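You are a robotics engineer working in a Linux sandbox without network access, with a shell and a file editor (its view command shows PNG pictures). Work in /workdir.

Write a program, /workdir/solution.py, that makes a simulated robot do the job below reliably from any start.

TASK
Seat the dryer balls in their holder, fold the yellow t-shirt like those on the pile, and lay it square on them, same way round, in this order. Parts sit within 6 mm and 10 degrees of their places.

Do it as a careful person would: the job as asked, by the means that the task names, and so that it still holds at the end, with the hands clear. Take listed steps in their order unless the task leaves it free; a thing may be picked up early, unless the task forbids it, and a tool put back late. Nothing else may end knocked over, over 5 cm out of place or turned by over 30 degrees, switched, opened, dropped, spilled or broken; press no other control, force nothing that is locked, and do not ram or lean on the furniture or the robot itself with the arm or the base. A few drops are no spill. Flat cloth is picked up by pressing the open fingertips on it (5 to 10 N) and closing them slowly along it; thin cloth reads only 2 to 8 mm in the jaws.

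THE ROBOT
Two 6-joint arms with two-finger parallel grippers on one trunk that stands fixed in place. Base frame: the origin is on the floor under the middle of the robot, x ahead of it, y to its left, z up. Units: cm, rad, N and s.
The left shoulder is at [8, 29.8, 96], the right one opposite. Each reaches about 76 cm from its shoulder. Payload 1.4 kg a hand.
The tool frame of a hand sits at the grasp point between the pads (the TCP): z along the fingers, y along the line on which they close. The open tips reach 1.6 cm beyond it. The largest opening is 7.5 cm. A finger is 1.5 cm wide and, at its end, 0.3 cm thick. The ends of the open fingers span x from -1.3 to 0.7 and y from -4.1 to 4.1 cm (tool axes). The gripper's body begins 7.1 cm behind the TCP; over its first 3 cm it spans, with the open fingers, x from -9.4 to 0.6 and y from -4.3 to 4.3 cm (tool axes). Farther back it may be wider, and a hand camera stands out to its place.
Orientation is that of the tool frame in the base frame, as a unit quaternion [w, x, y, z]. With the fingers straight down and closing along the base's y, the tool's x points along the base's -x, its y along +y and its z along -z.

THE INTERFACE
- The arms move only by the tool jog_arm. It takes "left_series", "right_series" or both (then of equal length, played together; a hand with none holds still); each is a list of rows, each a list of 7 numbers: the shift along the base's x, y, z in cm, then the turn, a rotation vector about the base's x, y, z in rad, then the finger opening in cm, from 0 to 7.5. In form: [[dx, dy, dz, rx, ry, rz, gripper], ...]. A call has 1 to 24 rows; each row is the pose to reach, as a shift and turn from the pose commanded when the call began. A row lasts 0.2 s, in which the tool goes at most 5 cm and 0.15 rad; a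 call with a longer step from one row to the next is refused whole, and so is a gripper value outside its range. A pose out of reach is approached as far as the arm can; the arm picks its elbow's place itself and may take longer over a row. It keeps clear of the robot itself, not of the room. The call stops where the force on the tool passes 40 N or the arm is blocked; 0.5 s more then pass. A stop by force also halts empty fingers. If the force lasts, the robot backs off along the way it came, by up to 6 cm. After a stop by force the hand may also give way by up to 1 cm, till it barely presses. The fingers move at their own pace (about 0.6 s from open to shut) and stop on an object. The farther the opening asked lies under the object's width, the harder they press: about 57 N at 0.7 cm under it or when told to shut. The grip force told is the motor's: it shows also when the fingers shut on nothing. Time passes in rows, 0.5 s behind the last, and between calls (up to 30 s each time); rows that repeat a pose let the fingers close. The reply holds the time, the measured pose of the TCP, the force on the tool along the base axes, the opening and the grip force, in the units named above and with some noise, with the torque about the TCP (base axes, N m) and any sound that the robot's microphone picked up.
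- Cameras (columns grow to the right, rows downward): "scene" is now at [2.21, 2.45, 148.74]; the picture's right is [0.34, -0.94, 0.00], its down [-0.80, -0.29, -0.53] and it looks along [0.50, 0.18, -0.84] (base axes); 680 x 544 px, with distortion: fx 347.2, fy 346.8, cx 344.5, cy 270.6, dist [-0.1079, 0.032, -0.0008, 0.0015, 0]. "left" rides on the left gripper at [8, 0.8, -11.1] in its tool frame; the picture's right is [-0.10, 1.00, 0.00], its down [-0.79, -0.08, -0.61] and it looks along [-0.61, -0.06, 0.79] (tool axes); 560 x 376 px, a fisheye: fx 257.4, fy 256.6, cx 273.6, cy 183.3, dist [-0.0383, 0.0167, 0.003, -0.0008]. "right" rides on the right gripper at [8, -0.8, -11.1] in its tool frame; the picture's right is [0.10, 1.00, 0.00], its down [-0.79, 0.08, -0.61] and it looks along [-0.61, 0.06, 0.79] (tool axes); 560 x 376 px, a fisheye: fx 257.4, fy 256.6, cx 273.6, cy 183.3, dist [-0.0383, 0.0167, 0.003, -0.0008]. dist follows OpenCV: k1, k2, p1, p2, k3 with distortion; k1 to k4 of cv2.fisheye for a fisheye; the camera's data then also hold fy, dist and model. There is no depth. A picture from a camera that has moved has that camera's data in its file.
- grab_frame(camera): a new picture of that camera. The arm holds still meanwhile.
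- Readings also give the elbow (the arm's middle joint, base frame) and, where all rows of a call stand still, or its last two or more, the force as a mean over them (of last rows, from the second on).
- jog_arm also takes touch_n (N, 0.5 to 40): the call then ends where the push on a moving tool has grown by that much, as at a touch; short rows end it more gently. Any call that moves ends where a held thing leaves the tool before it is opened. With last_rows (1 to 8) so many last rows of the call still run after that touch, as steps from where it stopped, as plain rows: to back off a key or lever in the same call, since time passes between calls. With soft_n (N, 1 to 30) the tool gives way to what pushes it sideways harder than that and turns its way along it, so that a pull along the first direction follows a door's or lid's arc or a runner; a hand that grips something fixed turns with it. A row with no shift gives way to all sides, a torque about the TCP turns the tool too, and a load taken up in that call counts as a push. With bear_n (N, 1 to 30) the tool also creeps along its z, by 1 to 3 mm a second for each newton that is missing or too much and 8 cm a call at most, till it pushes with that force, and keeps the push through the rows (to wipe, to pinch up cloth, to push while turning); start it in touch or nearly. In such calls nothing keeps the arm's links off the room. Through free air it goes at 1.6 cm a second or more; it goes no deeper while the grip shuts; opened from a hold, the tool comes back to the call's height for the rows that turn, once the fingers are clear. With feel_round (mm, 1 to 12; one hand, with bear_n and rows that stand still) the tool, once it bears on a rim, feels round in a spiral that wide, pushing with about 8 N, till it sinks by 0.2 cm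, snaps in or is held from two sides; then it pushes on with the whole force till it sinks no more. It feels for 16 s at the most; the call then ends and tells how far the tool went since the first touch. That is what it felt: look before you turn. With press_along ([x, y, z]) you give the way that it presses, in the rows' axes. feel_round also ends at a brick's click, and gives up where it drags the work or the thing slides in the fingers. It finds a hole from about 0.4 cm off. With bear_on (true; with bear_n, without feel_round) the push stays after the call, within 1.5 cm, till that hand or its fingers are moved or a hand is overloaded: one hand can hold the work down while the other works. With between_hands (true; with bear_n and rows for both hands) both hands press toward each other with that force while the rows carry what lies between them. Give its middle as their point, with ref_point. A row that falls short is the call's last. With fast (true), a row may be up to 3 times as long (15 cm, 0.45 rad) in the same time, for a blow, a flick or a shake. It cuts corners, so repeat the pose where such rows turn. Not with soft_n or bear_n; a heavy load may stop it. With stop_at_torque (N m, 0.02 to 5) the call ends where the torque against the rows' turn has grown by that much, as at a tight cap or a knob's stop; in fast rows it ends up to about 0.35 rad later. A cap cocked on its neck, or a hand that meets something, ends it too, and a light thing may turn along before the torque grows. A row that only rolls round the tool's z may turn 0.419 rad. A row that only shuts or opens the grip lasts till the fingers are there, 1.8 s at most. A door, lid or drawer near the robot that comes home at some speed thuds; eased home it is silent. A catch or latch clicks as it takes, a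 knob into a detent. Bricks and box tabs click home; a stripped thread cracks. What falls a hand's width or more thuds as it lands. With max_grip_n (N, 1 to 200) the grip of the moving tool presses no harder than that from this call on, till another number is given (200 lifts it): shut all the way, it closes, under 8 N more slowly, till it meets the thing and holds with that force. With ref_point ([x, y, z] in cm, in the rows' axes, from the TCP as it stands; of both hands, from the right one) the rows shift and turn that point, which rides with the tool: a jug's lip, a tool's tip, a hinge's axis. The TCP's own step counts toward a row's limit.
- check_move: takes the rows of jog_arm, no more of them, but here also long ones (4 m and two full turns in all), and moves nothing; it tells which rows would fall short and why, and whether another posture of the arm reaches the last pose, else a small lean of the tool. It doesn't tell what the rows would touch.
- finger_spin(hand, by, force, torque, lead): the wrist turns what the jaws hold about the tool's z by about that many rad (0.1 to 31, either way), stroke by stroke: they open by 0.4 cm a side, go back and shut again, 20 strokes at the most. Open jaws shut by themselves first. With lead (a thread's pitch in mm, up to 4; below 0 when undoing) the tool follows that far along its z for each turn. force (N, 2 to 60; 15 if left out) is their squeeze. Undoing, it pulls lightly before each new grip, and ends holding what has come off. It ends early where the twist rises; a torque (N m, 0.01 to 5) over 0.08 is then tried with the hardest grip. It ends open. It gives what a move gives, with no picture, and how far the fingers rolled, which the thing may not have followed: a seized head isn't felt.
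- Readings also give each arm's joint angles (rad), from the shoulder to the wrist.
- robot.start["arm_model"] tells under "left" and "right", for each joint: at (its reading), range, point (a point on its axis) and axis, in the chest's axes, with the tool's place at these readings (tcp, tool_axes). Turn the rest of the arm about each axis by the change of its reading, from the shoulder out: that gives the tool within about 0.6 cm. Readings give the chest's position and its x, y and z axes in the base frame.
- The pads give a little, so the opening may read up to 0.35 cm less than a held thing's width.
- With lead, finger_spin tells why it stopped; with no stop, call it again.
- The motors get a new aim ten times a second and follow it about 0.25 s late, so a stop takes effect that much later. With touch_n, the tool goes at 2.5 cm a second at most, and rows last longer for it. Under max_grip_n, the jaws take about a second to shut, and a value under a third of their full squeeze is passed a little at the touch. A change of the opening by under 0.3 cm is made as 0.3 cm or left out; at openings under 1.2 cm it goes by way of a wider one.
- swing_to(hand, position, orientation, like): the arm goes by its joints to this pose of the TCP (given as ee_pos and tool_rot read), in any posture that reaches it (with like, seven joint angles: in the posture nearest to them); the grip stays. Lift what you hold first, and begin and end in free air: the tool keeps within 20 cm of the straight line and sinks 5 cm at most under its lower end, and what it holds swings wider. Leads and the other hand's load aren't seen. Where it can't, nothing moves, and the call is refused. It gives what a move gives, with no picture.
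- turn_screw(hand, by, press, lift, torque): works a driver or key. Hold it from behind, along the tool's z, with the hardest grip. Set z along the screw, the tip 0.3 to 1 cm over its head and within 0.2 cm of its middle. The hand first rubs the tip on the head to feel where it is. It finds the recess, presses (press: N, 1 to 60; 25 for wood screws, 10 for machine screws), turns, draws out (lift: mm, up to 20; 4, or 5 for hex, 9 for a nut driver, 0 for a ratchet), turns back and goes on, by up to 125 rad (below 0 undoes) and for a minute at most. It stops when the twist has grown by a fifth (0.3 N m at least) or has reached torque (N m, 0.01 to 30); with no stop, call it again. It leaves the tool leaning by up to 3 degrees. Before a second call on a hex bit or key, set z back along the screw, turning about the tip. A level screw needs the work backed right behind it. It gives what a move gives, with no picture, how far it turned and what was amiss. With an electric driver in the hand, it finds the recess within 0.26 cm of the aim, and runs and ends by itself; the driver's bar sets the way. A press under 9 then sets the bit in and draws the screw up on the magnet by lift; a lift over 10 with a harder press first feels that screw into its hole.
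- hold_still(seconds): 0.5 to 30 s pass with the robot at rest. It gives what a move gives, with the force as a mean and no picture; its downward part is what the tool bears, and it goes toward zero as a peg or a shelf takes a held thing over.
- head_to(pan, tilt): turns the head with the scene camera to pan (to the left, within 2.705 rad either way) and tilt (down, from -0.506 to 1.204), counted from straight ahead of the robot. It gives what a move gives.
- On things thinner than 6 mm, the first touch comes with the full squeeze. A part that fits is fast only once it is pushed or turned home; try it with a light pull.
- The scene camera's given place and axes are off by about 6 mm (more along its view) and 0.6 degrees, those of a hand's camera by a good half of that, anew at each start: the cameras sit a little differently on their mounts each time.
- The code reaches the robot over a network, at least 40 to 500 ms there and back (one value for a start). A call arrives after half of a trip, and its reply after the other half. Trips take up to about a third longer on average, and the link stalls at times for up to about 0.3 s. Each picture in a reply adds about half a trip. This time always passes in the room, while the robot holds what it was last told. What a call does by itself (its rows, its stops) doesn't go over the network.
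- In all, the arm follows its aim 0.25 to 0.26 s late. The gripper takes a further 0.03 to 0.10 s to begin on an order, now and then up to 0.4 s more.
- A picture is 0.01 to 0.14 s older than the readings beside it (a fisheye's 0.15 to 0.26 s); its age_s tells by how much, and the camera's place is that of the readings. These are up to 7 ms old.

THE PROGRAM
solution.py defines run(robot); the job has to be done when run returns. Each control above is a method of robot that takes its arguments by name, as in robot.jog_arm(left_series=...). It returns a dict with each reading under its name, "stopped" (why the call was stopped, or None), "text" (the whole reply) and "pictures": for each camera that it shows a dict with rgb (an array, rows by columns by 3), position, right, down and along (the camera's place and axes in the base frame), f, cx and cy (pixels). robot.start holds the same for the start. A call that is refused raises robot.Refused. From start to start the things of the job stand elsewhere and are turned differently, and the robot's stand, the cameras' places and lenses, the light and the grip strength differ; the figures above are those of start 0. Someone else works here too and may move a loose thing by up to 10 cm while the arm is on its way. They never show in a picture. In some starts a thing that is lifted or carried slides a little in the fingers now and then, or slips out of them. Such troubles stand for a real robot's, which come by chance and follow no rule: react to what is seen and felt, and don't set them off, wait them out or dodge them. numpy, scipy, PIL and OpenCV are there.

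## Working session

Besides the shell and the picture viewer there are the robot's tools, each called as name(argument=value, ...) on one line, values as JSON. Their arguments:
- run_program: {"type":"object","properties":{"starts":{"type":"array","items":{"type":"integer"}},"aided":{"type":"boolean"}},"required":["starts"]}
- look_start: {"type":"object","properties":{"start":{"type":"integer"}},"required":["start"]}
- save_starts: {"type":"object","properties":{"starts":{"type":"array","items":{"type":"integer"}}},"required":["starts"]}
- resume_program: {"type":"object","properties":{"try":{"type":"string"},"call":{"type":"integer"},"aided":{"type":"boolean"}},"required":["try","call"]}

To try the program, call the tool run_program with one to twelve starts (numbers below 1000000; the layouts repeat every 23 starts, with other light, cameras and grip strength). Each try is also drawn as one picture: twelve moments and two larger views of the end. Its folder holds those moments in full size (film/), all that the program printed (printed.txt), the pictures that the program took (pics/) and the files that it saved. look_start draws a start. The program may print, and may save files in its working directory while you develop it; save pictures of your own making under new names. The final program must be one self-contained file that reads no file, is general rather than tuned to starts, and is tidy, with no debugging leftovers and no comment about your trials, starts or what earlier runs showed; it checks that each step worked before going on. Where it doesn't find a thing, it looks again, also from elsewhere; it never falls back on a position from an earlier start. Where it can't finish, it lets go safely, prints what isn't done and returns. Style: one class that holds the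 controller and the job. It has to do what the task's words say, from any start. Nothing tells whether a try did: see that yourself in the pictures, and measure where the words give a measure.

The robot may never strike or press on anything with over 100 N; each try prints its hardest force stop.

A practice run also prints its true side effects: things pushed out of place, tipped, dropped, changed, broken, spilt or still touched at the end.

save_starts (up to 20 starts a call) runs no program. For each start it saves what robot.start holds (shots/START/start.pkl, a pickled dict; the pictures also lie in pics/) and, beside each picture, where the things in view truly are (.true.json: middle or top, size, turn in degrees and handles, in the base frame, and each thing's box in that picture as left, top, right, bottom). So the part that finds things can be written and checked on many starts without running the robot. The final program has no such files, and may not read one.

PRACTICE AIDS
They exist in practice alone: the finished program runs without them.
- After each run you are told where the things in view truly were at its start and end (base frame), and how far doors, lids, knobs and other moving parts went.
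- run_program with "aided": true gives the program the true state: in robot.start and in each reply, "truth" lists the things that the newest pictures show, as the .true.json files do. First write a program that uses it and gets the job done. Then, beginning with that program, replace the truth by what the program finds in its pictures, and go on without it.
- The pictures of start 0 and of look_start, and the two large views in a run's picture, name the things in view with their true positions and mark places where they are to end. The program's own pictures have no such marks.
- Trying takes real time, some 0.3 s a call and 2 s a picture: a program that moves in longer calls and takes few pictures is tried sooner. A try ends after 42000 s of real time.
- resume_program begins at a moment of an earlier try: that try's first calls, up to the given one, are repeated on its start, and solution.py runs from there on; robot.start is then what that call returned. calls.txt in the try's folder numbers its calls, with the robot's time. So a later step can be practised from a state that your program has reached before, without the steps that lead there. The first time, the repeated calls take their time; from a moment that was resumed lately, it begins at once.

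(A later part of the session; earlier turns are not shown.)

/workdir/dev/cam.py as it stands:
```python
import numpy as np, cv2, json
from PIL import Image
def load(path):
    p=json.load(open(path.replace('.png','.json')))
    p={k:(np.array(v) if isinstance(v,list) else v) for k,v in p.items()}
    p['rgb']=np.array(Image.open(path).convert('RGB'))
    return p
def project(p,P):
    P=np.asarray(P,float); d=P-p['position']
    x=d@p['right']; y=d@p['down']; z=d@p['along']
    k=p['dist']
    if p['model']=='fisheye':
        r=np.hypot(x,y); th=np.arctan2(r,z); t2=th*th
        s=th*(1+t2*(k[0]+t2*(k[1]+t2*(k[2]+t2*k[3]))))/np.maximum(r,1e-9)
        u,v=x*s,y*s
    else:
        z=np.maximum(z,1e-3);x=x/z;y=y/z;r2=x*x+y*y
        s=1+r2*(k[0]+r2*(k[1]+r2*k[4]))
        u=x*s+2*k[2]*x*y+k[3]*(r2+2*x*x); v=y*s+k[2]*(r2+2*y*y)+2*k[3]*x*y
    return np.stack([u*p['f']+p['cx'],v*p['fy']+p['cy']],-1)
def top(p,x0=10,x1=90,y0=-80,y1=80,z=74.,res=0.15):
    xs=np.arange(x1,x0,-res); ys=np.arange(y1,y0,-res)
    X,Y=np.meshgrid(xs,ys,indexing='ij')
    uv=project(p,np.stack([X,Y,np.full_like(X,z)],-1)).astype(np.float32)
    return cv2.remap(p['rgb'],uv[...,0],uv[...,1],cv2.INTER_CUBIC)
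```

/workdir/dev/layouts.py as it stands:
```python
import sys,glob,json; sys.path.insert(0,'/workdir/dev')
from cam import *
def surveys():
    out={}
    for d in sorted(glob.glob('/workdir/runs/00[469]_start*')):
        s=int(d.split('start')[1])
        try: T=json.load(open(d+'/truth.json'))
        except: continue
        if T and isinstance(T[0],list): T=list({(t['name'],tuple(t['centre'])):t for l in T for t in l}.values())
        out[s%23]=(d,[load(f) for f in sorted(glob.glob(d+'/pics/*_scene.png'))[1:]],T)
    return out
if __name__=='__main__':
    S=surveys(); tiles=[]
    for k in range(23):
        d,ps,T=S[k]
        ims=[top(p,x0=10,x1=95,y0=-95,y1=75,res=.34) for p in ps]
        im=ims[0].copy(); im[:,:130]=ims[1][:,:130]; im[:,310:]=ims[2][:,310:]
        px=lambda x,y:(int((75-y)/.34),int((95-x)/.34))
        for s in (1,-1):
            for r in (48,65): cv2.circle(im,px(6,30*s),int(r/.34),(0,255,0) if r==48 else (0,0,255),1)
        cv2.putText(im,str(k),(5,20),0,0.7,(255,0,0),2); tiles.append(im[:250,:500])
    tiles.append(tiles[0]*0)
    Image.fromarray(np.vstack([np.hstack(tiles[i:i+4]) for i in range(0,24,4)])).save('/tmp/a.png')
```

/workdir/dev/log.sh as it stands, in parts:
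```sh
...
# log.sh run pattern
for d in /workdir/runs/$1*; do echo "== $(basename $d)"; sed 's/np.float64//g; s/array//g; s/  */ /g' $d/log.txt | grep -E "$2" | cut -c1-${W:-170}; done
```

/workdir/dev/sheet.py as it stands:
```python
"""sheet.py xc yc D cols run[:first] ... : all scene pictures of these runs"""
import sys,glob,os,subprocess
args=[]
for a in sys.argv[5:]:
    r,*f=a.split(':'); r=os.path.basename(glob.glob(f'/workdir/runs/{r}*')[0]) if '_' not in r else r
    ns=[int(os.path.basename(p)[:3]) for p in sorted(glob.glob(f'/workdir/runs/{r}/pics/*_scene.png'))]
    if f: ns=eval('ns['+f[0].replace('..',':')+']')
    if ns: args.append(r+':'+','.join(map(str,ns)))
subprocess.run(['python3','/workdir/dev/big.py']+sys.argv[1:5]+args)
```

```bash
cd /workdir && for s in 232 240 233 246; do echo ==== $s; sed 's/np.float64//g; s/array//g; s/  */ /g' runs/025_start$s/log.txt | grep -E 'LANE|SURVEY|HEAP|LOOK|frame|HALF|stance|refused|NO STANCE|closed|carried|STOPPED|SLEEVE|CORNER|LAY|FAILED|edges|DRAG|watch|RESULT|packet' | cut -c1-200 | tail -n +5; done
```

```text
==== 232
SURVEY 79.0 212 edge 31.0 holder [49.2 23.9] 54.67 0.64 pile [ 62.3 -56. ] -8.25 0.79
LANE -11.0 gap 1.69 hem 65.5
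LOOK 81.1 217 area 308 []
 frame [ 65.8 -21.5] 197.0 W 22.04 L 17.96 fill 0.84
LOOK 81.1 219 area 304 []
HEAP [ 57.7 -23.7] turn 149.0 goal [ 45.5 -11. ]
LOOK 96.3 416 area 326 []
HEAP [ 46.6 -11.9] turn 47.0 goal [ 45.5 -11. ]
LOOK 106.3 495 area 325 []
HEAP [ 46.8 -11.5] turn 40.0 goal [ 45.5 -11. ]
LOOK 116.2 577 area 324 []
LAY [([51.4, -0.8]), ([ 35.8, -14.2])] 9.5
 stance [(-15, 20, 20), (120, 10, 10)] gap 16.85 cost 68.18
 closed left 128.4 [52.4 -1.7 74.8] [-0.3, -0.4, 4.8] 0.41
 closed right 128.4 [ 37.8 -14.5 74. ] [-0.3, -0.7, 8.0] 0.41
 carried True 135.3 [(([34.5, -2.5, 75.3]), 0.37, [0.6, -1.6, 0.4]), (([ 34.4, -21.6, 75.4]), 0.37, [1.4, -0.1, -0.2])]
LOOK 142.4 967 area 830 []
 frame [61.4 -4.4] 207.0 W 27.7 L 33.14 fill 0.95
LAY [([32.4, -0.8]), ([ 51.8, -26.6])] 19.5
 stance [(-45, 0, 0), (45, 0, 0)] gap 22.46 cost 0.0
 closed left 152.3 [32.4 -1.7 74.5] [-1.6, 1.0, 3.2] 0.31
 closed right 152.3 [ 51. -27. 74.3] [-0.5, -0.6, 3.2] 0.27
 carried True 158.6 [(([33.9, 6.8, 74.9]), 0.31, [0.8, -1.9, -1.4]), (([ 33. , -30.5, 74.7]), 0.27, [1.2, 1.7, -0.8])]
LOOK 164.0 1237 area 792 []
 frame [ 55.5 -12.8] 180.0 W 31.1 L 23.75 fill 0.94
LAY [([53.4, 0.4]), ([ 55. , -25.2])] 13.02
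 stance [(-75, 28, 47), (75, 0, 21)] gap 23.95 cost 19.6
 closed left 174.8 [53.5 -0.7 74.8] [0.2, -0.6, 3.5] 0.0
 closed right 174.8 [ 55.3 -25.7 74.1] [-2.1, 0.1, 3.0] 0.24
LOOK 181.4 1381 area 798 []
 frame [ 56.1 -13.3] 180.0 W 30.1 L 23.95 fill 0.98
LAY [([54.2, 0.4]), ([ 54.6, -24.8])] 12.8
 stance [(-75, 28, 47), (75, 0, 24)] gap 23.3 cost 19.6
 closed left 191.6 [54.4 -0.6 74.8] [-1.5, 0.9, 3.2] 0.0
 closed right 191.6 [ 55.2 -25.2 74.1] [-1.4, -1.3, 3.2] 0.31
LOOK 198.4 1527 area 812 []
 frame [ 57.5 -12.9] 182.0 W 29.12 L 24.62 fill 0.99
LAY [([55.4, 0.2]), ([ 56.4, -24.8])] 12.71
 stance [(-75, 36, 49), (75, 10, 23)] gap 26.82 cost 32.2
 closed left 209.7 [55.9 -0.4 74.9] [-0.4, 0.6, 2.9] 0.17
 closed right 209.7 [ 56.5 -25.1 74.1] [-1.5, -0.1, 4.6] 0.27
 carried True 217.0 [(([64.8, 1.3, 75.6]), 0.17, [-4.6, 0.5, 1.0]), (([ 63.9, -23.6, 75. ]), 0.27, [-4.8, -0.4, 0.6])]
LOOK 223.5 1816 area 1166 []
 frame [ 66.7 -11.4] 180.0 W 28.7 L 38.55 fill 1.0
SLEEVE left 28.95 19.0
 stance [(0, 0, 22)] gap 99 cost 0.0
 closed left 231.6 [37.9 6.4 74.5] [1.4, -1.5, 4.5] 0.27
 carried True 234.3 [(([38. , -9.8, 75.8]), 0.27, [-3.6, 3.5, 0.5])]
LOOK 240.0 1982 area 1007 []
 edges [(2, (13.0), (14.4)), (6, (12.0), (14.6)), (10, (11.6), (14.4)), (18, (11.4), (14.0)), (26, (11.0), (19.8)), (31, (11.0), (21.2))] slid [0. 0.]
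CORNER left 6.35 11.2
 stance [(-45, 43, 54)] gap 99 cost 30.1
 closed left 249.5 [60.9 -0.4 75.2] [0.1, -0.2, 2.8] 0.24
 carried True 251.9 [(([59.5, -7.5, 75.8]), 0.2, [1.7, -0.4, 1.4])]
LOOK 258.5 2120 area 945 []
 edges [(2, (9.0), (14.6)), (6, (8.2), (14.6)), (10, (8.6), (14.6)), (18, (10.6), (14.4)), (26, (11.2), (19.8)), (31, (11.0), (21.4))] slid [-0.6 -0.8]
SLEEVE right 29.95 20.2
 stance [(0, 0, 35)] gap 99 cost 0.0
 closed right 265.9 [ 37.8 -30.9 74.1] [0.8, 0.3, 6.2] 0.24
 carried True 269.1 [(([ 37.5, -12.4, 75.8]), 0.24, [-1.3, -1.3, 0.2])]
LOOK 274.0 2269 area 780 []
 edges [(2, (8.6), (14.6)), (6, (8.4), (13.2)), (10, (9.0), (12.4)), (18, (10.6), (10.6)), (26, (10.8), (10.4)), (31, (10.8), (10.0))] slid [ 0.6 -0. ]
CORNER right 2.35 13.8
 stance [(45, 36, 35)] gap 99 cost 25.2
 closed right 285.0 [ 64.8 -24.6 74. ] [-1.9, 1.2, 2.2] 0.24
 carried True 287.3 [(([ 63.4, -14.7, 75.3]), 0.24, [-1.0, -0.9, -0.1])]
LOOK 293.1 2452 area 761 []
 edges [(2, (8.8), (8.6)), (6, (8.8), (9.4)), (10, (8.8), (10.2)), (18, (10.4), (11.6)), (26, (10.4), (11.6)), (31, (10.4), (10.8))] slid [-1. -0.2]
HALF 38.55 pull 6.75 0.2 0.6
 stance [(-80, 28, 47), (80, 28, 29)] gap 17.16 cost 4.2
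 closed left 305.6 [30.5 -4.6 73.4] [0.0, -0.3, -0.1] 0.0
 closed right 305.6 [ 32.6 -17.4 73.8] [-2.3, -1.4, 12.6] 0.17
LOOK 312.3 2614 area 745 []
 packet [ 48.1 -11. ] 0.0 L 39.0 W 22.0 fill 0.87
HALF 38.95 pull 6.75 -0.1 0.3
 stance [(-80, 28, 47), (80, 28, 29)] gap 17.19 cost 4.2
 closed left 326.8 [29.7 -3.6 69.5] [-0.3, -0.9, 1.0] 0.0
 closed right 326.8 [ 32.9 -17. 73.9] [-1.8, -1.5, 10.3] 0.27
LOOK 333.6 2818 area 724 []
 packet [44.9 -8.6] 6.0 L 37.3 W 22.45 fill 0.86
HALF 40.95 pull 6.75 -1.1 -3.8
 stance [(-80, 28, 39), (80, 28, 33)] gap 17.1 cost 4.2
 closed left 347.9 [29.1 -2.6 69.8] [-1.0, 0.0, -0.1] 0.0
 closed right 347.9 [ 28.6 -16.5 69.2] [1.0, 0.0, -1.9] 0.0
LOOK 354.7 3006 area 663 []
 packet [42.7 -7.3] 9.0 L 34.24 W 22.41 fill 0.86
FAILED the t-shirt does not fold in half
==== 240
SURVEY 46.9 145 edge 22.2 holder [34.3 61.7] 100.12 0.73 pile [ 41.9 -25.2] -16.5 1.08
 STOPPED 64.2 stopped in row 3 (right hand): the arm was blocked (forearm on something outside); the commanded pose is now the measured one [] [([33.6, 55.8, 87.1]), ([ 10.5, -41.8, 101.6])]
SURVEY 64.2 192 edge 22.2 holder [34.4 61.7] 99.31 0.64 pile [ 41.9 -25.2] -16.5 1.09
LANE 11.0 gap 2.07 hem 60.0
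LOOK 67.6 201 area 296 []
 frame [52.9 18.4] 210.0 W 21.38 L 18.52 fill 0.81
LOOK 67.6 204 area 291 []
HEAP [45.3 13.9] turn 127.0 goal [40. 11.]
LOOK 82.3 367 area 310 []
HEAP [41.7 13.1] turn 58.0 goal [40. 11.]
LOOK 93.5 480 area 327 []
HEAP [40.5 11.9] turn 21.0 goal [40. 11.]
LAY [([41. , 24.2]), ([31.6, 5.9])] 9.5
 stance [(30, 0, 0), (120, 20, 20)] gap 16.87 cost 15.97
 closed left 106.4 [41. 24. 74.] [0.0, -0.4, 6.3] 0.47
 closed right 106.4 [31.7 6.7 74.6] [0.2, -1.9, 5.4] 0.45
 carried True 113.5 [(([27.6, 20.6, 75.4]), 0.45, [0.5, 0.2, -0.1]), (([27.7, 1.8, 75.4]), 0.28, [1.9, 2.1, -1.0])]
LOOK 120.9 848 area 868 []
 frame [55.9 16.7] 207.0 W 28.2 L 33.14 fill 1.0
LAY [([26.8, 21.2]), ([44.6, -6.2])] 19.5
 stance [(-45, 0, 0), (45, 0, 0)] gap 27.99 cost 0.0
 closed left 131.9 [26. 21.1 74.2] [-0.9, -1.0, 10.4] 0.42
 closed right 131.9 [44. -6.4 74.4] [1.1, 1.8, 4.7] 0.3
 carried True 137.5 [(([27.7, 29.7, 75.2]), 0.4, [0.5, -1.7, 0.2]), (([28.4, -6.9, 75.1]), 0.3, [0.1, 3.4, 1.0])]
LOOK 143.3 1189 area 798 []
 frame [50.3 9.1] 177.0 W 28.79 L 24.53 fill 1.0
LAY [([49.8, 21.6]), ([48.6, -4. ])] 13.01
 stance [(-75, 0, 9), (75, 10, 29)] gap 20.73 cost 7.0
 closed left 154.8 [49.3 22. 74.3] [0.3, -0.3, 4.4] 0.23
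 closed right 154.8 [48.3 -4.2 74.3] [-1.2, -0.8, 4.1] 0.23
 carried True 162.1 [(([58.2, 24.6, 75.1]), 0.23, [-4.3, 0.2, 0.0]), (([58.1, -2.4, 75.1]), 0.23, [2.9, 2.4, -0.6])]
LOOK 169.1 1445 area 1135 []
 frame [60.1 11.5] 180.0 W 28.5 L 37.95 fill 1.01
SLEEVE left 29.35 16.9
 stance [(0, 0, 35)] gap 99 cost 0.0
 closed left 177.7 [30.4 28.2 74.2] [0.1, -0.3, 10.2] 0.33
 carried True 180.1 [(([30.4, 16.1, 75.8]), 0.3, [-0.6, 1.4, 0.1])]
LOOK 185.2 1635 area 1007 []
 edges [(2, (11.9), (14.5)), (6, (11.9), (14.5)), (10, (11.9), (14.3)), (18, (11.5), (14.1)), (26, (11.1), (20.3)), (31, (11.1), (21.5))] slid [-0.2 -0.2]
CORNER left 0.55 10.7
 stance [(-45, 20, 36)] gap 99 cost 14.0
 closed left 195.4 [59.5 22.5 74.7] [2.7, 0.1, 2.4] 0.0
LOOK 201.6 1770 area 1004 []
 edges [(2, (11.5), (14.3)), (6, (11.9), (14.3)), (10, (11.9), (14.3)), (18, (11.7), (13.9)), (26, (11.3), (19.9)), (31, (11.3), (21.3))] slid [-0.6 -0.2]
CORNER left 0.75 10.3
 stance [(-45, 20, 36)] gap 99 cost 14.0
 closed left 211.6 [59.9 22.1 74.7] [-1.7, 0.0, 2.9] 0.0
LOOK 217.6 1877 area 1005 []
 edges [(2, (11.7), (14.3)), (6, (12.1), (14.3)), (10, (12.3), (13.9)), (18, (12.3), (13.5)), (26, (12.1), (19.1)), (31, (12.3), (20.7))] slid [-0.6 0.4]
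CORNER left 0.55 10.5
 stance [(-45, 20, 37)] gap 99 cost 17.32
 closed left 227.6 [60.4 22. 74.7] [0.1, -0.3, 4.3] 0.0
LOOK 233.8 1989 area 1003 []
 edges [(2, (11.5), (14.3)), (6, (12.3), (14.3)), (10, (12.3), (13.9)), (18, (12.3), (13.3)), (26, (12.5), (18.3)), (31, (12.7), (20.3))] slid [-0.8 0. ]
CORNER left 0.55 10.3
 stance [(-45, 28, 33)] gap 99 cost 19.6
 closed left 243.8 [61.6 21.7 74.8] [-1.5, -0.3, 4.0] 0.17
 carried True 246.4 [(([60.1, 15.8, 75.4]), 0.17, [3.2, -0.9, -1.0])]
LOOK 252.4 2127 area 975 []
 edges [(2, (9.1), (14.3)), (6, (10.7), (14.3)), (10, (11.3), (13.9)), (18, (12.3), (13.3)), (26, (12.9), (18.1)), (31, (13.1), (19.9))] slid [-0.2 0.2]
SLEEVE right 30.55 18.9
 stance [(0, 0, 19)] gap 99 cost 0.0
 closed right 261.9 [31.6 -7. 74.2] [0.7, 0.4, 4.9] 0.28
 carried True 264.7 [(([31.2, 8.8, 76. ]), 0.28, [0.6, -0.6, 0.5])]
LOOK 270.3 2276 area 820 []
 edges [(2, (9.5), (12.3)), (6, (10.9), (11.9)), (10, (11.5), (11.3)), (18, (12.5), (9.9)), (26, (12.9), (9.3)), (31, (13.1), (9.1))] slid [0.2 0.4]
CORNER right 1.55 11.5
 stance [(45, 36, 52)] gap 99 cost 25.2
 closed right 282.3 [59.8 -0.5 74.4] [-2.3, -0.7, 1.3] 0.0
LOOK 288.9 2436 area 831 []
 edges [(2, (9.5), (12.5)), (6, (10.9), (12.1)), (10, (11.3), (11.9)), (18, (12.3), (10.7)), (26, (12.5), (9.9)), (31, (12.9), (9.5))] slid [-0.2 -0.2]
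CORNER right 2.35 11.7
 stance [(45, 36, 52)] gap 99 cost 25.2
 closed right 300.8 [60.1 -0.4 74.4] [0.6, 0.2, 2.0] 0.0
LOOK 307.4 2563 area 836 []
 edges [(2, (9.9), (12.5)), (6, (11.1), (12.1)), (10, (11.5), (11.9)), (18, (11.9), (10.9)), (26, (11.9), (10.3)), (31, (11.9), (9.9))] slid [-0.8 -0. ]
CORNER right 2.15 11.7
 stance [(45, 36, 54)] gap 99 cost 25.2
 closed right 319.2 [61.1 -0.4 74.4] [-0.2, -0.7, 2.3] 0.0
LOOK 325.8 2685 area 839 []
 edges [(2, (10.3), (12.1)), (6, (11.3), (12.1)), (10, (11.5), (11.7)), (18, (11.9), (11.1)), (26, (11.5), (10.5)), (31, (11.5), (10.5))] slid [-1.2 0.4]
CORNER right 2.15 11.3
 stance [(45, 43, 54)] gap 99 cost 30.1
 closed right 337.7 [62.4 -0.4 74.4] [-0.1, 0.2, 1.5] 0.0
LOOK 344.4 2807 area 839 []
 edges [(2, (10.5), (11.7)), (6, (11.5), (11.5)), (10, (11.7), (11.3)), (18, (11.7), (11.1)), (26, (11.3), (11.1)), (31, (11.1), (10.9))] slid [-1.4 0.6]
HALF 37.95 pull 8.95 -0.1 -0.1
 stance [(-80, 28, 28), (80, 28, 35)] gap 18.14 cost 4.2
 closed left 357.1 [30.9 16.5 74.6] [0.3, 0.5, 9.0] 0.2
 closed right 357.1 [29.7 3.9 74.3] [0.5, -1.1, 5.0] 0.17
 carried True 361.9 [(([57.6, 17. , 76.7]), 0.2, [-4.4, 1.3, -0.3]), (([55.2, 3.4, 76.5]), 0.17, [3.4, 2.2, -0.9])]
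LOOK 368.7 2993 area 458 []
 packet [49.9 10.3] -5.0 L 21.3 W 24.72 fill 0.87
 STOPPED 371.0 stopped in row 5 (right hand): the arm was blocked; the commanded pose is now the measured one [] [([ 14.9, 45.7, 100. ]), ([ 14.9, -45. , 100.3])]
SURVEY 371.0 2999 edge 22.2 holder [34.4 61.8] 99.88 0.7 pile [ 41.9 -25.2] -16.5 1.09
 packet [49.9 10.3] -5.0 L 21.3 W 24.72 fill 0.87
DRAG [41.4 0. ] [ 31.5 -33.6] turn -11.5
 stance [(-40, 0, 0)] gap 99 cost 0.0
 closed right 381.4 [41. 0.7 74.8] [-0.5, -0.1, 4.2] 0.25
 watch [1.6 1.9] 4.0 0.62 back [0.8 0.6]
 carried True 392.2 [(([ 31.1, -33.7, 79.6]), 0.23, [1.4, 0.7, -0.6])]
 STOPPED 398.0 stopped in row 5 (right hand): the arm was blocked; the commanded pose is now the measured one [] [([ 13.6, 46.5, 100. ]), ([ 15.9, -44.4, 100.1])]
LOOK 398.0 3313 area 443 []
 packet [ 41.4 -24.6] -10.5 L 20.73 W 24.99 fill 0.86
RESULT [-0.6 0.5] 6.0 20.73 24.99
==== 233
SURVEY 81.1 239 edge 31.4 holder [54.1 25.7] 145.05 0.82 pile [ 50.8 -56.2] -9.0 0.66
SURVEY 100.0 300 edge 31.4 holder [54. 25.8] 144.98 0.71 pile [ 50.7 -56.2] -9.0 0.66
LANE -4.0 gap 4.09 hem 65.9
LOOK 102.0 306 area 313 []
 frame [ 62.1 -17.2] 187.0 W 22.36 L 18.35 fill 0.83
LOOK 102.0 308 area 307 []
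HEAP [ 53.6 -18. ] turn 156.0 goal [45.9 -4. ]
LOOK 117.6 496 area 331 []
HEAP [47.7 -3.8] turn 18.0 goal [45.9 -4. ]
LAY [([47.8, 9. ]), ([ 39.4, -10. ])] 9.5
 stance [(30, 0, 0), (120, 28, 28)] gap 17.67 cost 19.6
 closed left 129.0 [47.5 8.4 74.4] [-2.0, 0.4, 5.1] 0.46
 closed right 129.0 [40. -8.7 74.8] [-2.1, -1.5, 7.4] 0.42
 carried True 135.8 [(([33.6, 5.4, 75.1]), 0.46, [-0.7, 1.3, 0.7]), (([ 33.9, -12.9, 75.3]), 0.3, [-1.1, -0.6, 1.4])]
LOOK 142.7 838 area 903 []
 frame [62.4 2.5] 207.0 W 28.66 L 33.74 fill 0.98
LAY [([32.8, 6.4]), ([ 51.8, -20. ])] 19.5
 stance [(-45, 0, 0), (45, 0, 0)] gap 24.09 cost 0.0
 closed left 152.3 [31.1 6.3 74. ] [0.3, 0.4, 4.6] 0.3
 closed right 152.3 [ 50.7 -19.1 74.5] [2.0, 1.4, 3.5] 0.42
 carried True 158.6 [(([32.8, 13.7, 75.2]), 0.3, [0.2, -3.7, 0.1]), (([ 33.8, -21. , 75.1]), 0.42, [1.2, 3.3, 0.1])]
LOOK 163.8 1192 area 792 []
 frame [54.3 -8.3] 182.0 W 29.05 L 25.33 fill 1.0
LAY [([52.6, 4.8]), ([ 53.8, -21.6])] 13.3
 stance [(-75, 10, 31), (75, 0, 27)] gap 19.84 cost 18.09
 closed left 173.9 [51.9 4.2 74.5] [-0.7, 1.4, 2.5] 0.34
 closed right 173.9 [ 53.7 -20.8 74.1] [-0.4, 0.6, 3.1] 0.27
 carried True 181.4 [(([63.8, 8.8, 75.4]), 0.34, [-5.0, 1.5, 1.0]), (([ 64.6, -16.4, 75. ]), 0.27, [-3.5, -0.9, 2.0])]
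LOOK 187.7 1456 area 1178 []
 frame [66.7 -3.8] 180.0 W 28.7 L 39.15 fill 1.01
SLEEVE left 29.95 16.8
 stance [(0, 0, 26)] gap 99 cost 0.0
 closed left 195.8 [36.8 12. 74.4] [-0.2, 0.1, 6.3] 0.23
 carried True 198.0 [(([36.6, -0. , 75.7]), 0.23, [-1.9, 1.8, 0.5])]
LOOK 203.3 1627 area 1050 []
 edges [(2, (14.2), (14.4)), (6, (12.8), (14.4)), (10, (12.6), (14.4)), (18, (11.8), (14.6)), (26, (11.0), (20.6)), (31, (11.0), (21.6))] slid [-0.2 0. ]
CORNER left 1.75 13.4
 stance [(-30, 36, 59)] gap 99 cost 63.32
 closed left 212.8 [64.7 9.8 75.3] [0.1, -0.9, 2.0] 0.19
 carried True 215.0 [(([63.4, 0.6, 76.1]), 0.23, [1.9, -0.9, -0.6])]
LOOK 220.9 1796 area 1001 []
 edges [(2, (8.4), (14.4)), (6, (9.6), (14.4)), (10, (10.2), (14.2)), (18, (11.0), (14.4)), (26, (11.4), (20.4)), (31, (11.2), (21.4))] slid [-0.6 -0.6]
SLEEVE right 29.35 20.8
 stance [(0, 0, 29)] gap 99 cost 0.0
 closed right 228.6 [ 38.7 -23.2 74.1] [-1.8, 0.6, 6.5] 0.27
 carried True 231.9 [(([38.5, -3.1, 75.8]), 0.27, [-1.4, -2.2, 0.6])]
LOOK 237.0 1960 area 792 []
 edges [(2, (8.8), (12.2)), (6, (9.8), (11.6)), (10, (10.4), (11.2)), (18, (11.2), (10.2)), (26, (11.4), (9.4)), (31, (11.0), (9.2))] slid [0. 0.2]
CORNER right 0.95 11.4
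 stance [(45, 43, 46)] gap 99 cost 30.1
 closed right 246.4 [ 66.6 -14.2 75.6] [-0.9, 0.2, 2.7] 0.34
 carried True 248.8 [(([65.1, -7.1, 75.3]), 0.34, [-3.2, -2.0, -0.2])]
LOOK 255.1 2092 area 770 []
 edges [(2, (8.8), (8.8)), (6, (9.8), (9.8)), (10, (10.2), (10.2)), (18, (11.0), (10.2)), (26, (11.0), (9.6)), (31, (11.0), (9.2))] slid [-0.6 0.2]
CORNER right 2.35 7.8
 stance [(45, 43, 43)] gap 99 cost 30.1
 closed right 264.3 [ 66.9 -10.8 75.7] [3.1, 0.8, 2.2] 0.38
 carried True 266.6 [(([65.7, -7.3, 75.7]), 0.23, [-3.1, -1.3, 1.0])]
LOOK 272.7 2234 area 760 []
 edges [(2, (9.0), (8.2)), (6, (9.8), (8.8)), (10, (10.4), (9.6)), (18, (10.8), (10.0)), (26, (11.0), (9.6)), (31, (10.8), (9.4))] slid [-1. 0.4]
HALF 39.95 pull 12.15 -1.1 -0.4
 stance [(-80, 28, 30), (80, 36, 36)] gap 18.2 cost 9.8
 closed left 284.2 [31.9 2.6 75. ] [0.2, 1.0, 6.7] 0.0
 closed right 284.2 [ 29.5 -10.1 73.2] [-0.7, -0.4, -0.3] 0.0
LOOK 291.1 2409 area 755 []
 packet [48.3 -3.8] 0.0 L 40.2 W 20.8 fill 0.9
HALF 40.75 pull 12.15 -0.4 0.0
 refused, gap 18.2 cost 9.8
 refused, gap 19.62 cost 14.7
 refused, gap 21.3 cost 20.3
 refused, gap 22.72 cost 25.2
 NO STANCE {'left': ([[29.9, 2.6, 82. ],
LOOK 291.1 2425 area 755 []
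 packet [48. -3.8] -3.0 L 40.06 W 20.95 fill 0.9
HALF 40.75 pull 12.15 -0.4 0.0
 refused, gap 18.2 cost 9.8
 refused, gap 19.62 cost 14.7
 refused, gap 21.3 cost 20.3
 refused, gap 22.72 cost 25.2
 NO STANCE {'left': ([[29.9, 2.6, 82. ],
LOOK 291.1 2438 area 755 []
 packet [48.1 -3.8] -2.0 L 40.12 W 20.75 fill 0.91
FAILED the t-shirt does not fold in half
==== 246
SURVEY 78.2 226 edge 27.6 holder [51. 31.4] 58.66 0.61 pile [ 48.1 -50.2] -24.75 1.08
LANE -4.0 gap 2.42 hem 64.1
LOOK 80.3 232 area 294 []
 frame [52.1 -6. ] 197.0 W 21.81 L 17.54 fill 0.81
LOOK 80.3 234 area 289 []
HEAP [44.3 -8.1] turn 146.0 goal [44.1 -4. ]
LOOK 96.0 447 area 304 []
HEAP [46.4 -5.1] turn 22.0 goal [44.1 -4. ]
LAY [([47.6, 7.2]), ([ 38. , -10.5])] 9.5
 stance [(30, 0, 0), (120, 36, 36)] gap 17.87 cost 25.2
 closed left 107.7 [47.5 7.8 74.2] [-0.2, 0.4, 3.4] 0.26
 closed right 107.7 [37.9 -7.9 75.4] [-0.3, -0.2, 7.2] 0.42
 carried True 114.9 [(([31.9, 6.6, 75.3]), 0.26, [1.4, -0.7, -0.4]), (([ 31.7, -11.6, 75.6]), 0.4, [-0.5, -0.6, 1.9])]
LOOK 121.8 810 area 850 []
 frame [59.8 1.4] 206.0 W 27.55 L 33.03 fill 0.99
LAY [([31.2, 6.4]), ([ 49.4, -22.2])] 19.5
 stance [(-45, 0, 0), (45, 0, 0)] gap 26.08 cost 0.0
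 closed left 131.2 [29.4 6.8 74.3] [0.5, -0.9, 6.5] 0.31
 closed right 131.2 [ 48.2 -21.3 74.1] [-0.9, 1.0, 4.2] 0.33
 carried True 137.6 [(([30.7, 14.8, 75.1]), 0.29, [1.8, -3.1, -1.4]), (([ 31.5, -21.9, 75.1]), 0.31, [1.4, 2.4, -0.8])]
LOOK 142.7 1148 area 773 []
 frame [54.4 -5. ] 183.0 W 28.59 L 24.43 fill 0.98
LAY [([51.6, 6.8]), ([ 54.6, -17.6])] 12.49
 stance [(-75, 10, 28), (75, 10, 24)] gap 20.55 cost 14.0
 closed left 153.0 [49.2 7.2 74.5] [0.7, -0.4, 4.5] 0.4
 closed right 153.0 [ 53.8 -16.4 74.4] [-4.4, -1.0, 4.4] 0.26
 carried True 160.5 [(([60.9, 8.4, 75.3]), 0.37, [3.2, -2.4, -0.9]), (([ 62.5, -15. , 75.6]), 0.26, [0.1, -0.2, 1.5])]
LOOK 166.6 1407 area 1112 []
 frame [64.4 -3.6] 183.0 W 27.66 L 37.74 fill 1.0
SLEEVE left 29.51 17.38
 stance [(3, 0, 27)] gap 99 cost 0.0
 closed left 174.7 [33.6 12.8 74.2] [0.3, -0.5, 6.0] 0.33
 carried True 177.2 [(([34.1, -0. , 75.9]), 0.31, [-1.4, 1.7, -0.5])]
LOOK 182.5 1594 area 963 []
 edges [(2, (11.3), (14.1)), (6, (11.0), (13.9)), (10, (10.9), (13.7)), (18, (10.5), (13.7)), (26, (10.4), (20.2)), (31, (10.3), (20.8))] slid [ 0.1 -0.2]
CORNER left -0.05 10.22
 stance [(-42, 36, 47)] gap 99 cost 25.2
 closed left 193.1 [62.5 7.6 74.7] [-2.4, 0.0, 1.8] 0.0
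LOOK 199.2 1738 area 952 []
 edges [(2, (11.0), (14.0)), (6, (11.3), (14.0)), (10, (11.1), (13.6)), (18, (10.9), (13.4)), (26, (10.8), (18.9)), (31, (10.8), (20.3))] slid [-1. 0.]
CORNER left 0.74 10.21
 stance [(-42, 36, 50)] gap 99 cost 25.2
 closed left 209.4 [64.1 6.7 74.9] [2.1, -0.5, 2.8] 0.15
 carried True 211.7 [(([63.4, 0.6, 75.8]), 0.15, [-4.2, 4.5, 1.2])]
LOOK 217.9 1913 area 916 []
 edges [(2, (8.3), (13.9)), (6, (9.1), (14.0)), (10, (9.7), (13.4)), (18, (10.9), (12.8)), (26, (11.6), (17.5)), (31, (12.0), (19.5))] slid [-1.3 0.5]
SLEEVE right 30.81 18.47
 stance [(3, 0, 33)] gap 99 cost 0.0
 closed right 226.0 [ 36.1 -22.2 74.1] [0.5, -0.1, 6.4] 0.24
 carried True 228.7 [(([35.3, -6.9, 75.7]), 0.24, [-3.3, -2.4, -0.3])]
LOOK 233.8 2050 area 829 []
 edges [(2, (8.5), (14.1)), (6, (9.3), (14.2)), (10, (9.7), (13.8)), (18, (10.8), (12.2)), (26, (11.2), (11.1)), (31, (11.4), (10.7))] slid [0.2 0.2]
CORNER right 2.32 13.14
 stance [(48, 36, 40)] gap 99 cost 25.2
 closed right 242.9 [ 65. -15.2 75.8] [1.7, 0.0, 2.0] 0.22
 carried True 245.2 [(([63.1, -6.1, 75.7]), 0.22, [-1.5, -2.0, 1.2])]
LOOK 251.4 2177 area 749 []
 edges [(2, (8.6), (7.6)), (6, (9.3), (8.8)), (10, (9.7), (9.8)), (18, (10.3), (10.9)), (26, (10.7), (11.4)), (31, (10.8), (11.2))] slid [-1. 0.2]
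HALF 37.89 pull 10.48 -0.15 0.04
 stance [(-80, 28, 30), (80, 28, 28)] gap 17.23 cost 4.2
 closed left 262.5 [30.3 0.4 74.5] [-0.7, 1.4, 7.7] 0.2
 closed right 262.5 [ 32. -10.9 75.6] [-0.8, -1.1, 8.7] 0.22
 carried True 267.2 [(([55.7, 2.1, 76.6]), 0.2, [-2.2, 1.4, 0.4]), (([ 55.7, -10.2, 76.7]), 0.22, [-2.2, -0.7, 0.8])]
LOOK 273.8 2396 area 385 []
 packet [49.3 -6.3] 1.0 L 19.43 W 23.32 fill 0.85
SURVEY 275.7 2402 edge 27.6 holder [50.9 31.3] 58.41 0.6 pile [ 48.1 -50.2] -24.75 1.07
 packet [49.3 -6.3] 1.0 L 19.43 W 23.32 fill 0.85
DRAG [ 42.8 -14.8] [ 38.6 -55.1] turn -25.75
 stance [(-37, 0, 0)] gap 99 cost 0.0
 closed right 284.7 [ 42.4 -13.1 75. ] [0.7, -0.1, 4.1] 0.66
 watch [1.8 2.4] 9.0 0.66 back [0.9 0.5]
 carried True 296.6 [(([ 38. , -55.2, 79.9]), 0.42, [2.3, -0.9, 0.8])]
LOOK 302.3 2768 area 401 []
 packet [ 48.3 -47.4] -14.75 L 20.21 W 23.82 fill 0.83
RESULT [-0.9 2.6] 10.0 20.21 23.82
```

```bash
cd /workdir && cat dev/big.py; sed -n 95,125p runs/025_start249/log.txt | cut -c1-200; grep -n check_move runs/025_start237/calls.txt | tail -3 | cut -c1-600; ls runs/025_start237
```

```text
"""big.py xc yc D cols run:idx ... : rectified scene pictures"""
import sys,os
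sys.path.insert(0,'/workdir/dev')
from cam import *
xc,yc,D=map(float,sys.argv[1:4]); cols=int(sys.argv[4]); S=int(os.environ.get('S',360)); Z=float(os.environ.get('Z',74.5)); ims=[]
for a in sys.argv[5:]:
    r,ns=a.split(':')
    for n in ns.split(','):
        im=top(load(f'/workdir/runs/{r}/pics/{int(n):03d}_scene.png'),x0=xc-D/2,x1=xc+D/2,y0=yc-D/2,y1=yc+D/2,res=D/S,z=Z)[:S,:S].copy()
        for g in range(-100,101,10):
            k=int((xc+D/2-g)*S/D); cv2.line(im,(0,k),(5,k),(255,0,0)); cv2.putText(im,str(g),(6,k+3),0,0.3,(255,0,0))
            k=int((yc+D/2-g)*S/D); cv2.line(im,(k,S-5),(k,S),(255,0,0)); cv2.putText(im,str(g),(k-6,S-7),0,0.3,(255,0,0))
        cv2.putText(im,r.replace('start','')+' '+n,(35,12),0,0.4,(255,0,0),1); ims.append(im)
while len(ims)%cols: ims.append(ims[0]*0)
Image.fromarray(np.vstack([np.hstack(ims[i:i+cols]) for i in range(0,len(ims),cols)])).save('/tmp/a.png')
  shift right [-0.3  0.1] + [ 0.5 -0.6] n 197 cost 0.71
  touch right [ 66.2 -11.7  75.2] target [ 65.9 -11.9  74.7] goal [ 65.9 -11.9] [-0.7, -1.2, 1.5]
  closed right 231.3 [ 66.6 -11.5  75.1] [-1.5, 0.8, 2.9] 0.22
  carried True 233.6 [(array([64.8, -4.3, 75.4]), 0.18, [-2.8, -1.7, 0.8])]
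LOOK 239.8 1995 area 743 []
  edges [(2, np.float64(8.9), np.float64(6.7)), (6, np.float64(9.5), np.float64(9.3)), (10, np.float64(10.1), np.float64(10.5)), (18, np.float64(10.3), np.float64(11.1)), (26, np.float64(9.5), np.floa
HALF 38.65 pull 11.85 0.4 0.3
  stance [(-80, 28, 28), (80, 28, 30)] gap 17.11 cost 4.2
  shift left [-0.7 -0.3] + [0.8 0.1] n 209 cost 0.31
  touch left [32.2  4.9 75. ] target [31.7  5.5 74.2] goal [32.5  5.6] [-0.9, 1.3, 4.4]
  shift right [-0.3  0.1] + [ 0.8 -1.5] n 212 cost 0.29
  touch right [31.3 -7.  74.4] target [30.7 -7.5 73.4] goal [31.5 -9. ] [-2.1, -0.7, 6.7]
  closed left 251.1 [33.4  5.  75. ] [-0.1, 1.4, 8.2] 0.0
  closed right 251.1 [31.7 -9.5 74.3] [-2.5, -3.3, 11.4] 0.0
LOOK 257.5 2134 area 724 []
  packet [49. -1.] 1.0 L 38.75 W 21.41 fill 0.87
HALF 39.05 pull 11.85 0.3 0.3
  stance [(-80, 28, 28), (80, 28, 30)] gap 17.11 cost 4.2
  shift left [-0.7 -0.3] + [ 1.1 -0.1] n 223 cost 0.42
  touch left [32.   5.2 74.9] target [31.5  5.6 74.2] goal [32.6  5.5] [-1.5, 1.2, 5.7]
  shift right [-0.3  0.1] + [ 0.9 -1.3] n 197 cost 0.2
  touch right [31.3 -6.7 74.4] target [30.5 -7.4 73.4] goal [31.4 -8.7] [-1.0, -1.7, 6.9]
  closed left 268.7 [33.6  4.7 75. ] [0.4, 0.8, 5.8] 0.0
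  closed right 268.7 [31.7 -9.2 74.3] [-1.4, -3.8, 11.8] 0.0
LOOK 275.1 2275 area 724 []
  packet [49. -1.] 2.0 L 38.86 W 21.41 fill 0.87
HALF 39.25 pull 11.85 0.4 0.3
  stance [(-80, 28, 28), (80, 28, 30)] gap 17.09 cost 4.2
  shift left [-0.7 -0.3] + [1.  0.3] n 262 cost 0.43
  touch left [31.6  5.  74.9] target [31.1  5.5 74.2] goal [32.1  5.8] [-1.3, 0.6, 4.5]
  shift right [-0.3  0.1] + [ 1.  -1.7] n 194 cost 0.2
139:139 243.7 s check_move
140:140 243.8 s check_move
141:141 243.9 s check_move
calls.txt
film
film.png
log.txt
pics
printed.txt
solution.py
```

```bash
cd /workdir && ls runs/025_start249/pics | tr '\n' ' '; S=400 python3 dev/sheet.py 48 -3 56 4 025_start249:-8.. 025_start233:-9..-1
```

```text
000_left.json 000_left.png 000_right.json 000_right.png 000_scene.json 000_scene.png 003_scene.json 003_scene.png 005_left.json 005_left.png 010_left.json 010_left.png 016_scene.json 016_scene.png 018_left.json 018_left.png 023_left.json 023_left.png 029_scene.json 029_scene.png 031_right.json 031_right.png 041_scene.json 041_scene.png 043_left.json 043_left.png 049_left.json 049_left.png 054_scene.json 054_scene.png 056_scene.json 056_scene.png 057_scene.json 057_scene.png 064_scene.json 064_scene.png 069_left.json 069_left.png 070_right.json 070_right.png 078_scene.json 078_scene.png 082_left.json 082_left.png 083_right.json 083_right.png 091_scene.json 091_scene.png 095_left.json 095_left.png 096_right.json 096_right.png 104_scene.json 104_scene.png 108_left.json 108_left.png 114_scene.json 114_scene.png 118_left.json 118_left.png 124_scene.json 124_scene.png 128_right.json 128_right.png 134_scene.json 134_scene.png 138_right.json 138_right.png 144_scene.json 144_scene.png 149_left.json 149_left.png 150_right.json 150_right.png 155_scene.json 155_scene.png 160_left.json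 160_left.png 161_right.json 161_right.png 166_scene.json 166_scene.png 171_left.json 171_left.png 172_right.json 172_right.png 177_scene.json 177_scene.png 
```

View /tmp/a.png

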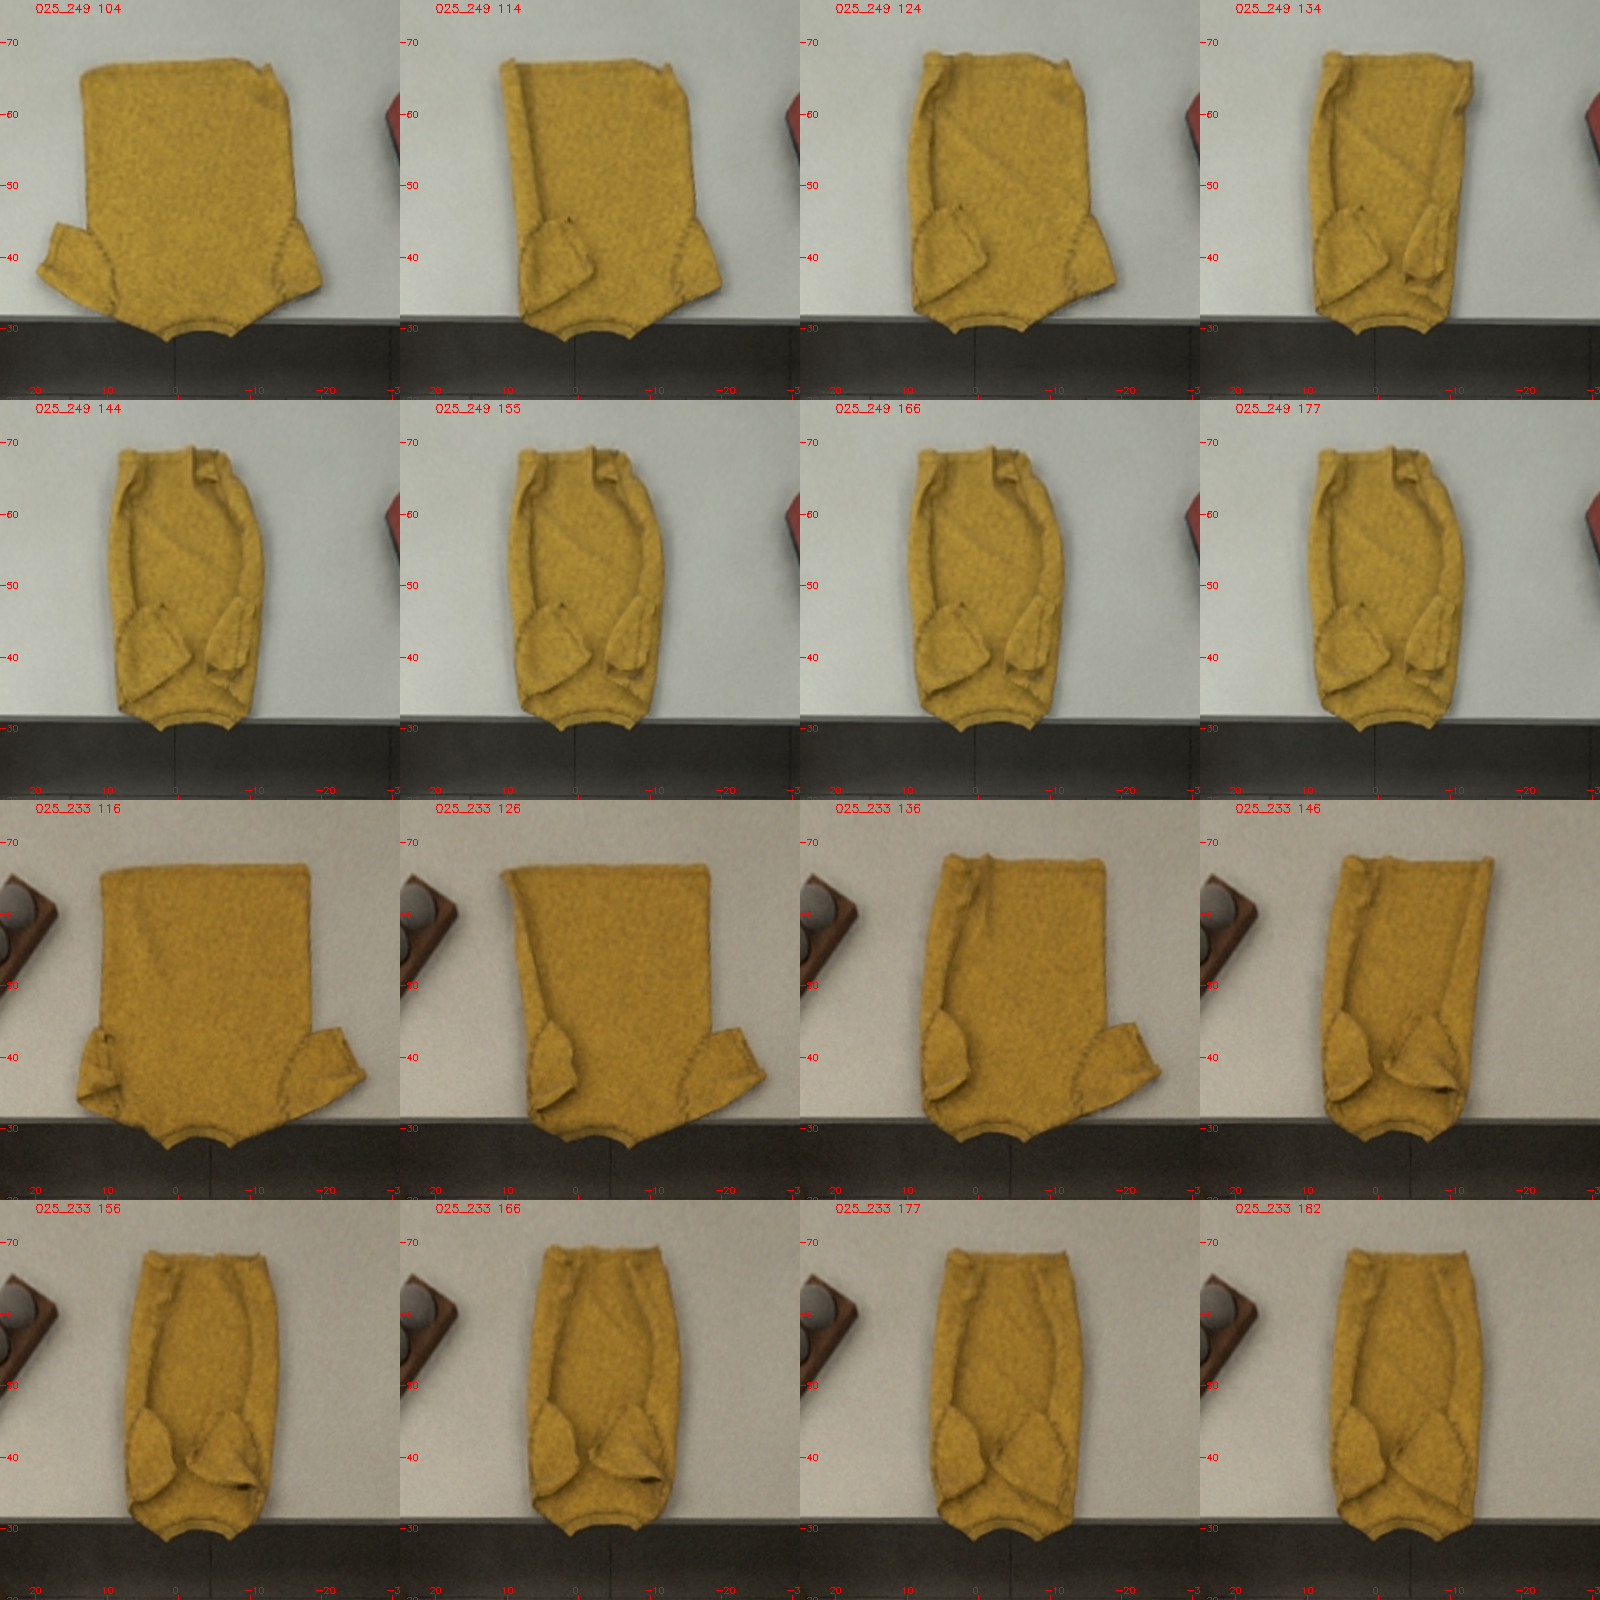

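```bash
cd /workdir && python3 dev/layouts.py 2>&1 | head -30 | cut -c1-200; ls dev; ls runs; cat runs/025_start246/printed.txt | cut -c1-400 | head -30
```

```text
__pycache__
base.py
big.py
cam.py
core.py
data.py
e1.py
e10.py
e11.py
e12.py
e13.py
e14.py
e15.py
e16.py
e2.py
e3.py
e4.py
e5.py
e6.py
e7.py
e8.py
e9.py
layouts.py
lib.py
log.sh
mock.py
mock2.py
sheet.py
tops.py
tv.py
002_start1
004_start7
005_start7
006_start0
006_start1
006_start10
006_start11
006_start12
006_start2
006_start3
006_start4
006_start5
006_start6
006_start8
006_start9
007_start103
007_start11
007_start126
007_start34
007_start57
007_start80
008_start103
008_start11
008_start126
008_start34
008_start57
008_start80
009_start30
009_start36
009_start37
009_start38
009_start39
009_start40
009_start41
009_start42
009_start43
009_start44
009_start45
010_start57
011_start57
012_start11
013_start103
013_start11
013_start126
013_start34
013_start57
013_start80
014_start108
014_start131
014_start16
014_start39
014_start62
014_start85
015_start108
015_start131
015_start16
015_start39
015_start62
015_start85
016_start108
016_start131
016_start16
016_start39
016_start62
016_start85
017_start85
018_start85
019_start85
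020_start85
021_start85
022_start85
023_start85
024_start85
025_start232
025_start233
025_start237
025_start240
025_start246
025_start249
Done.
```

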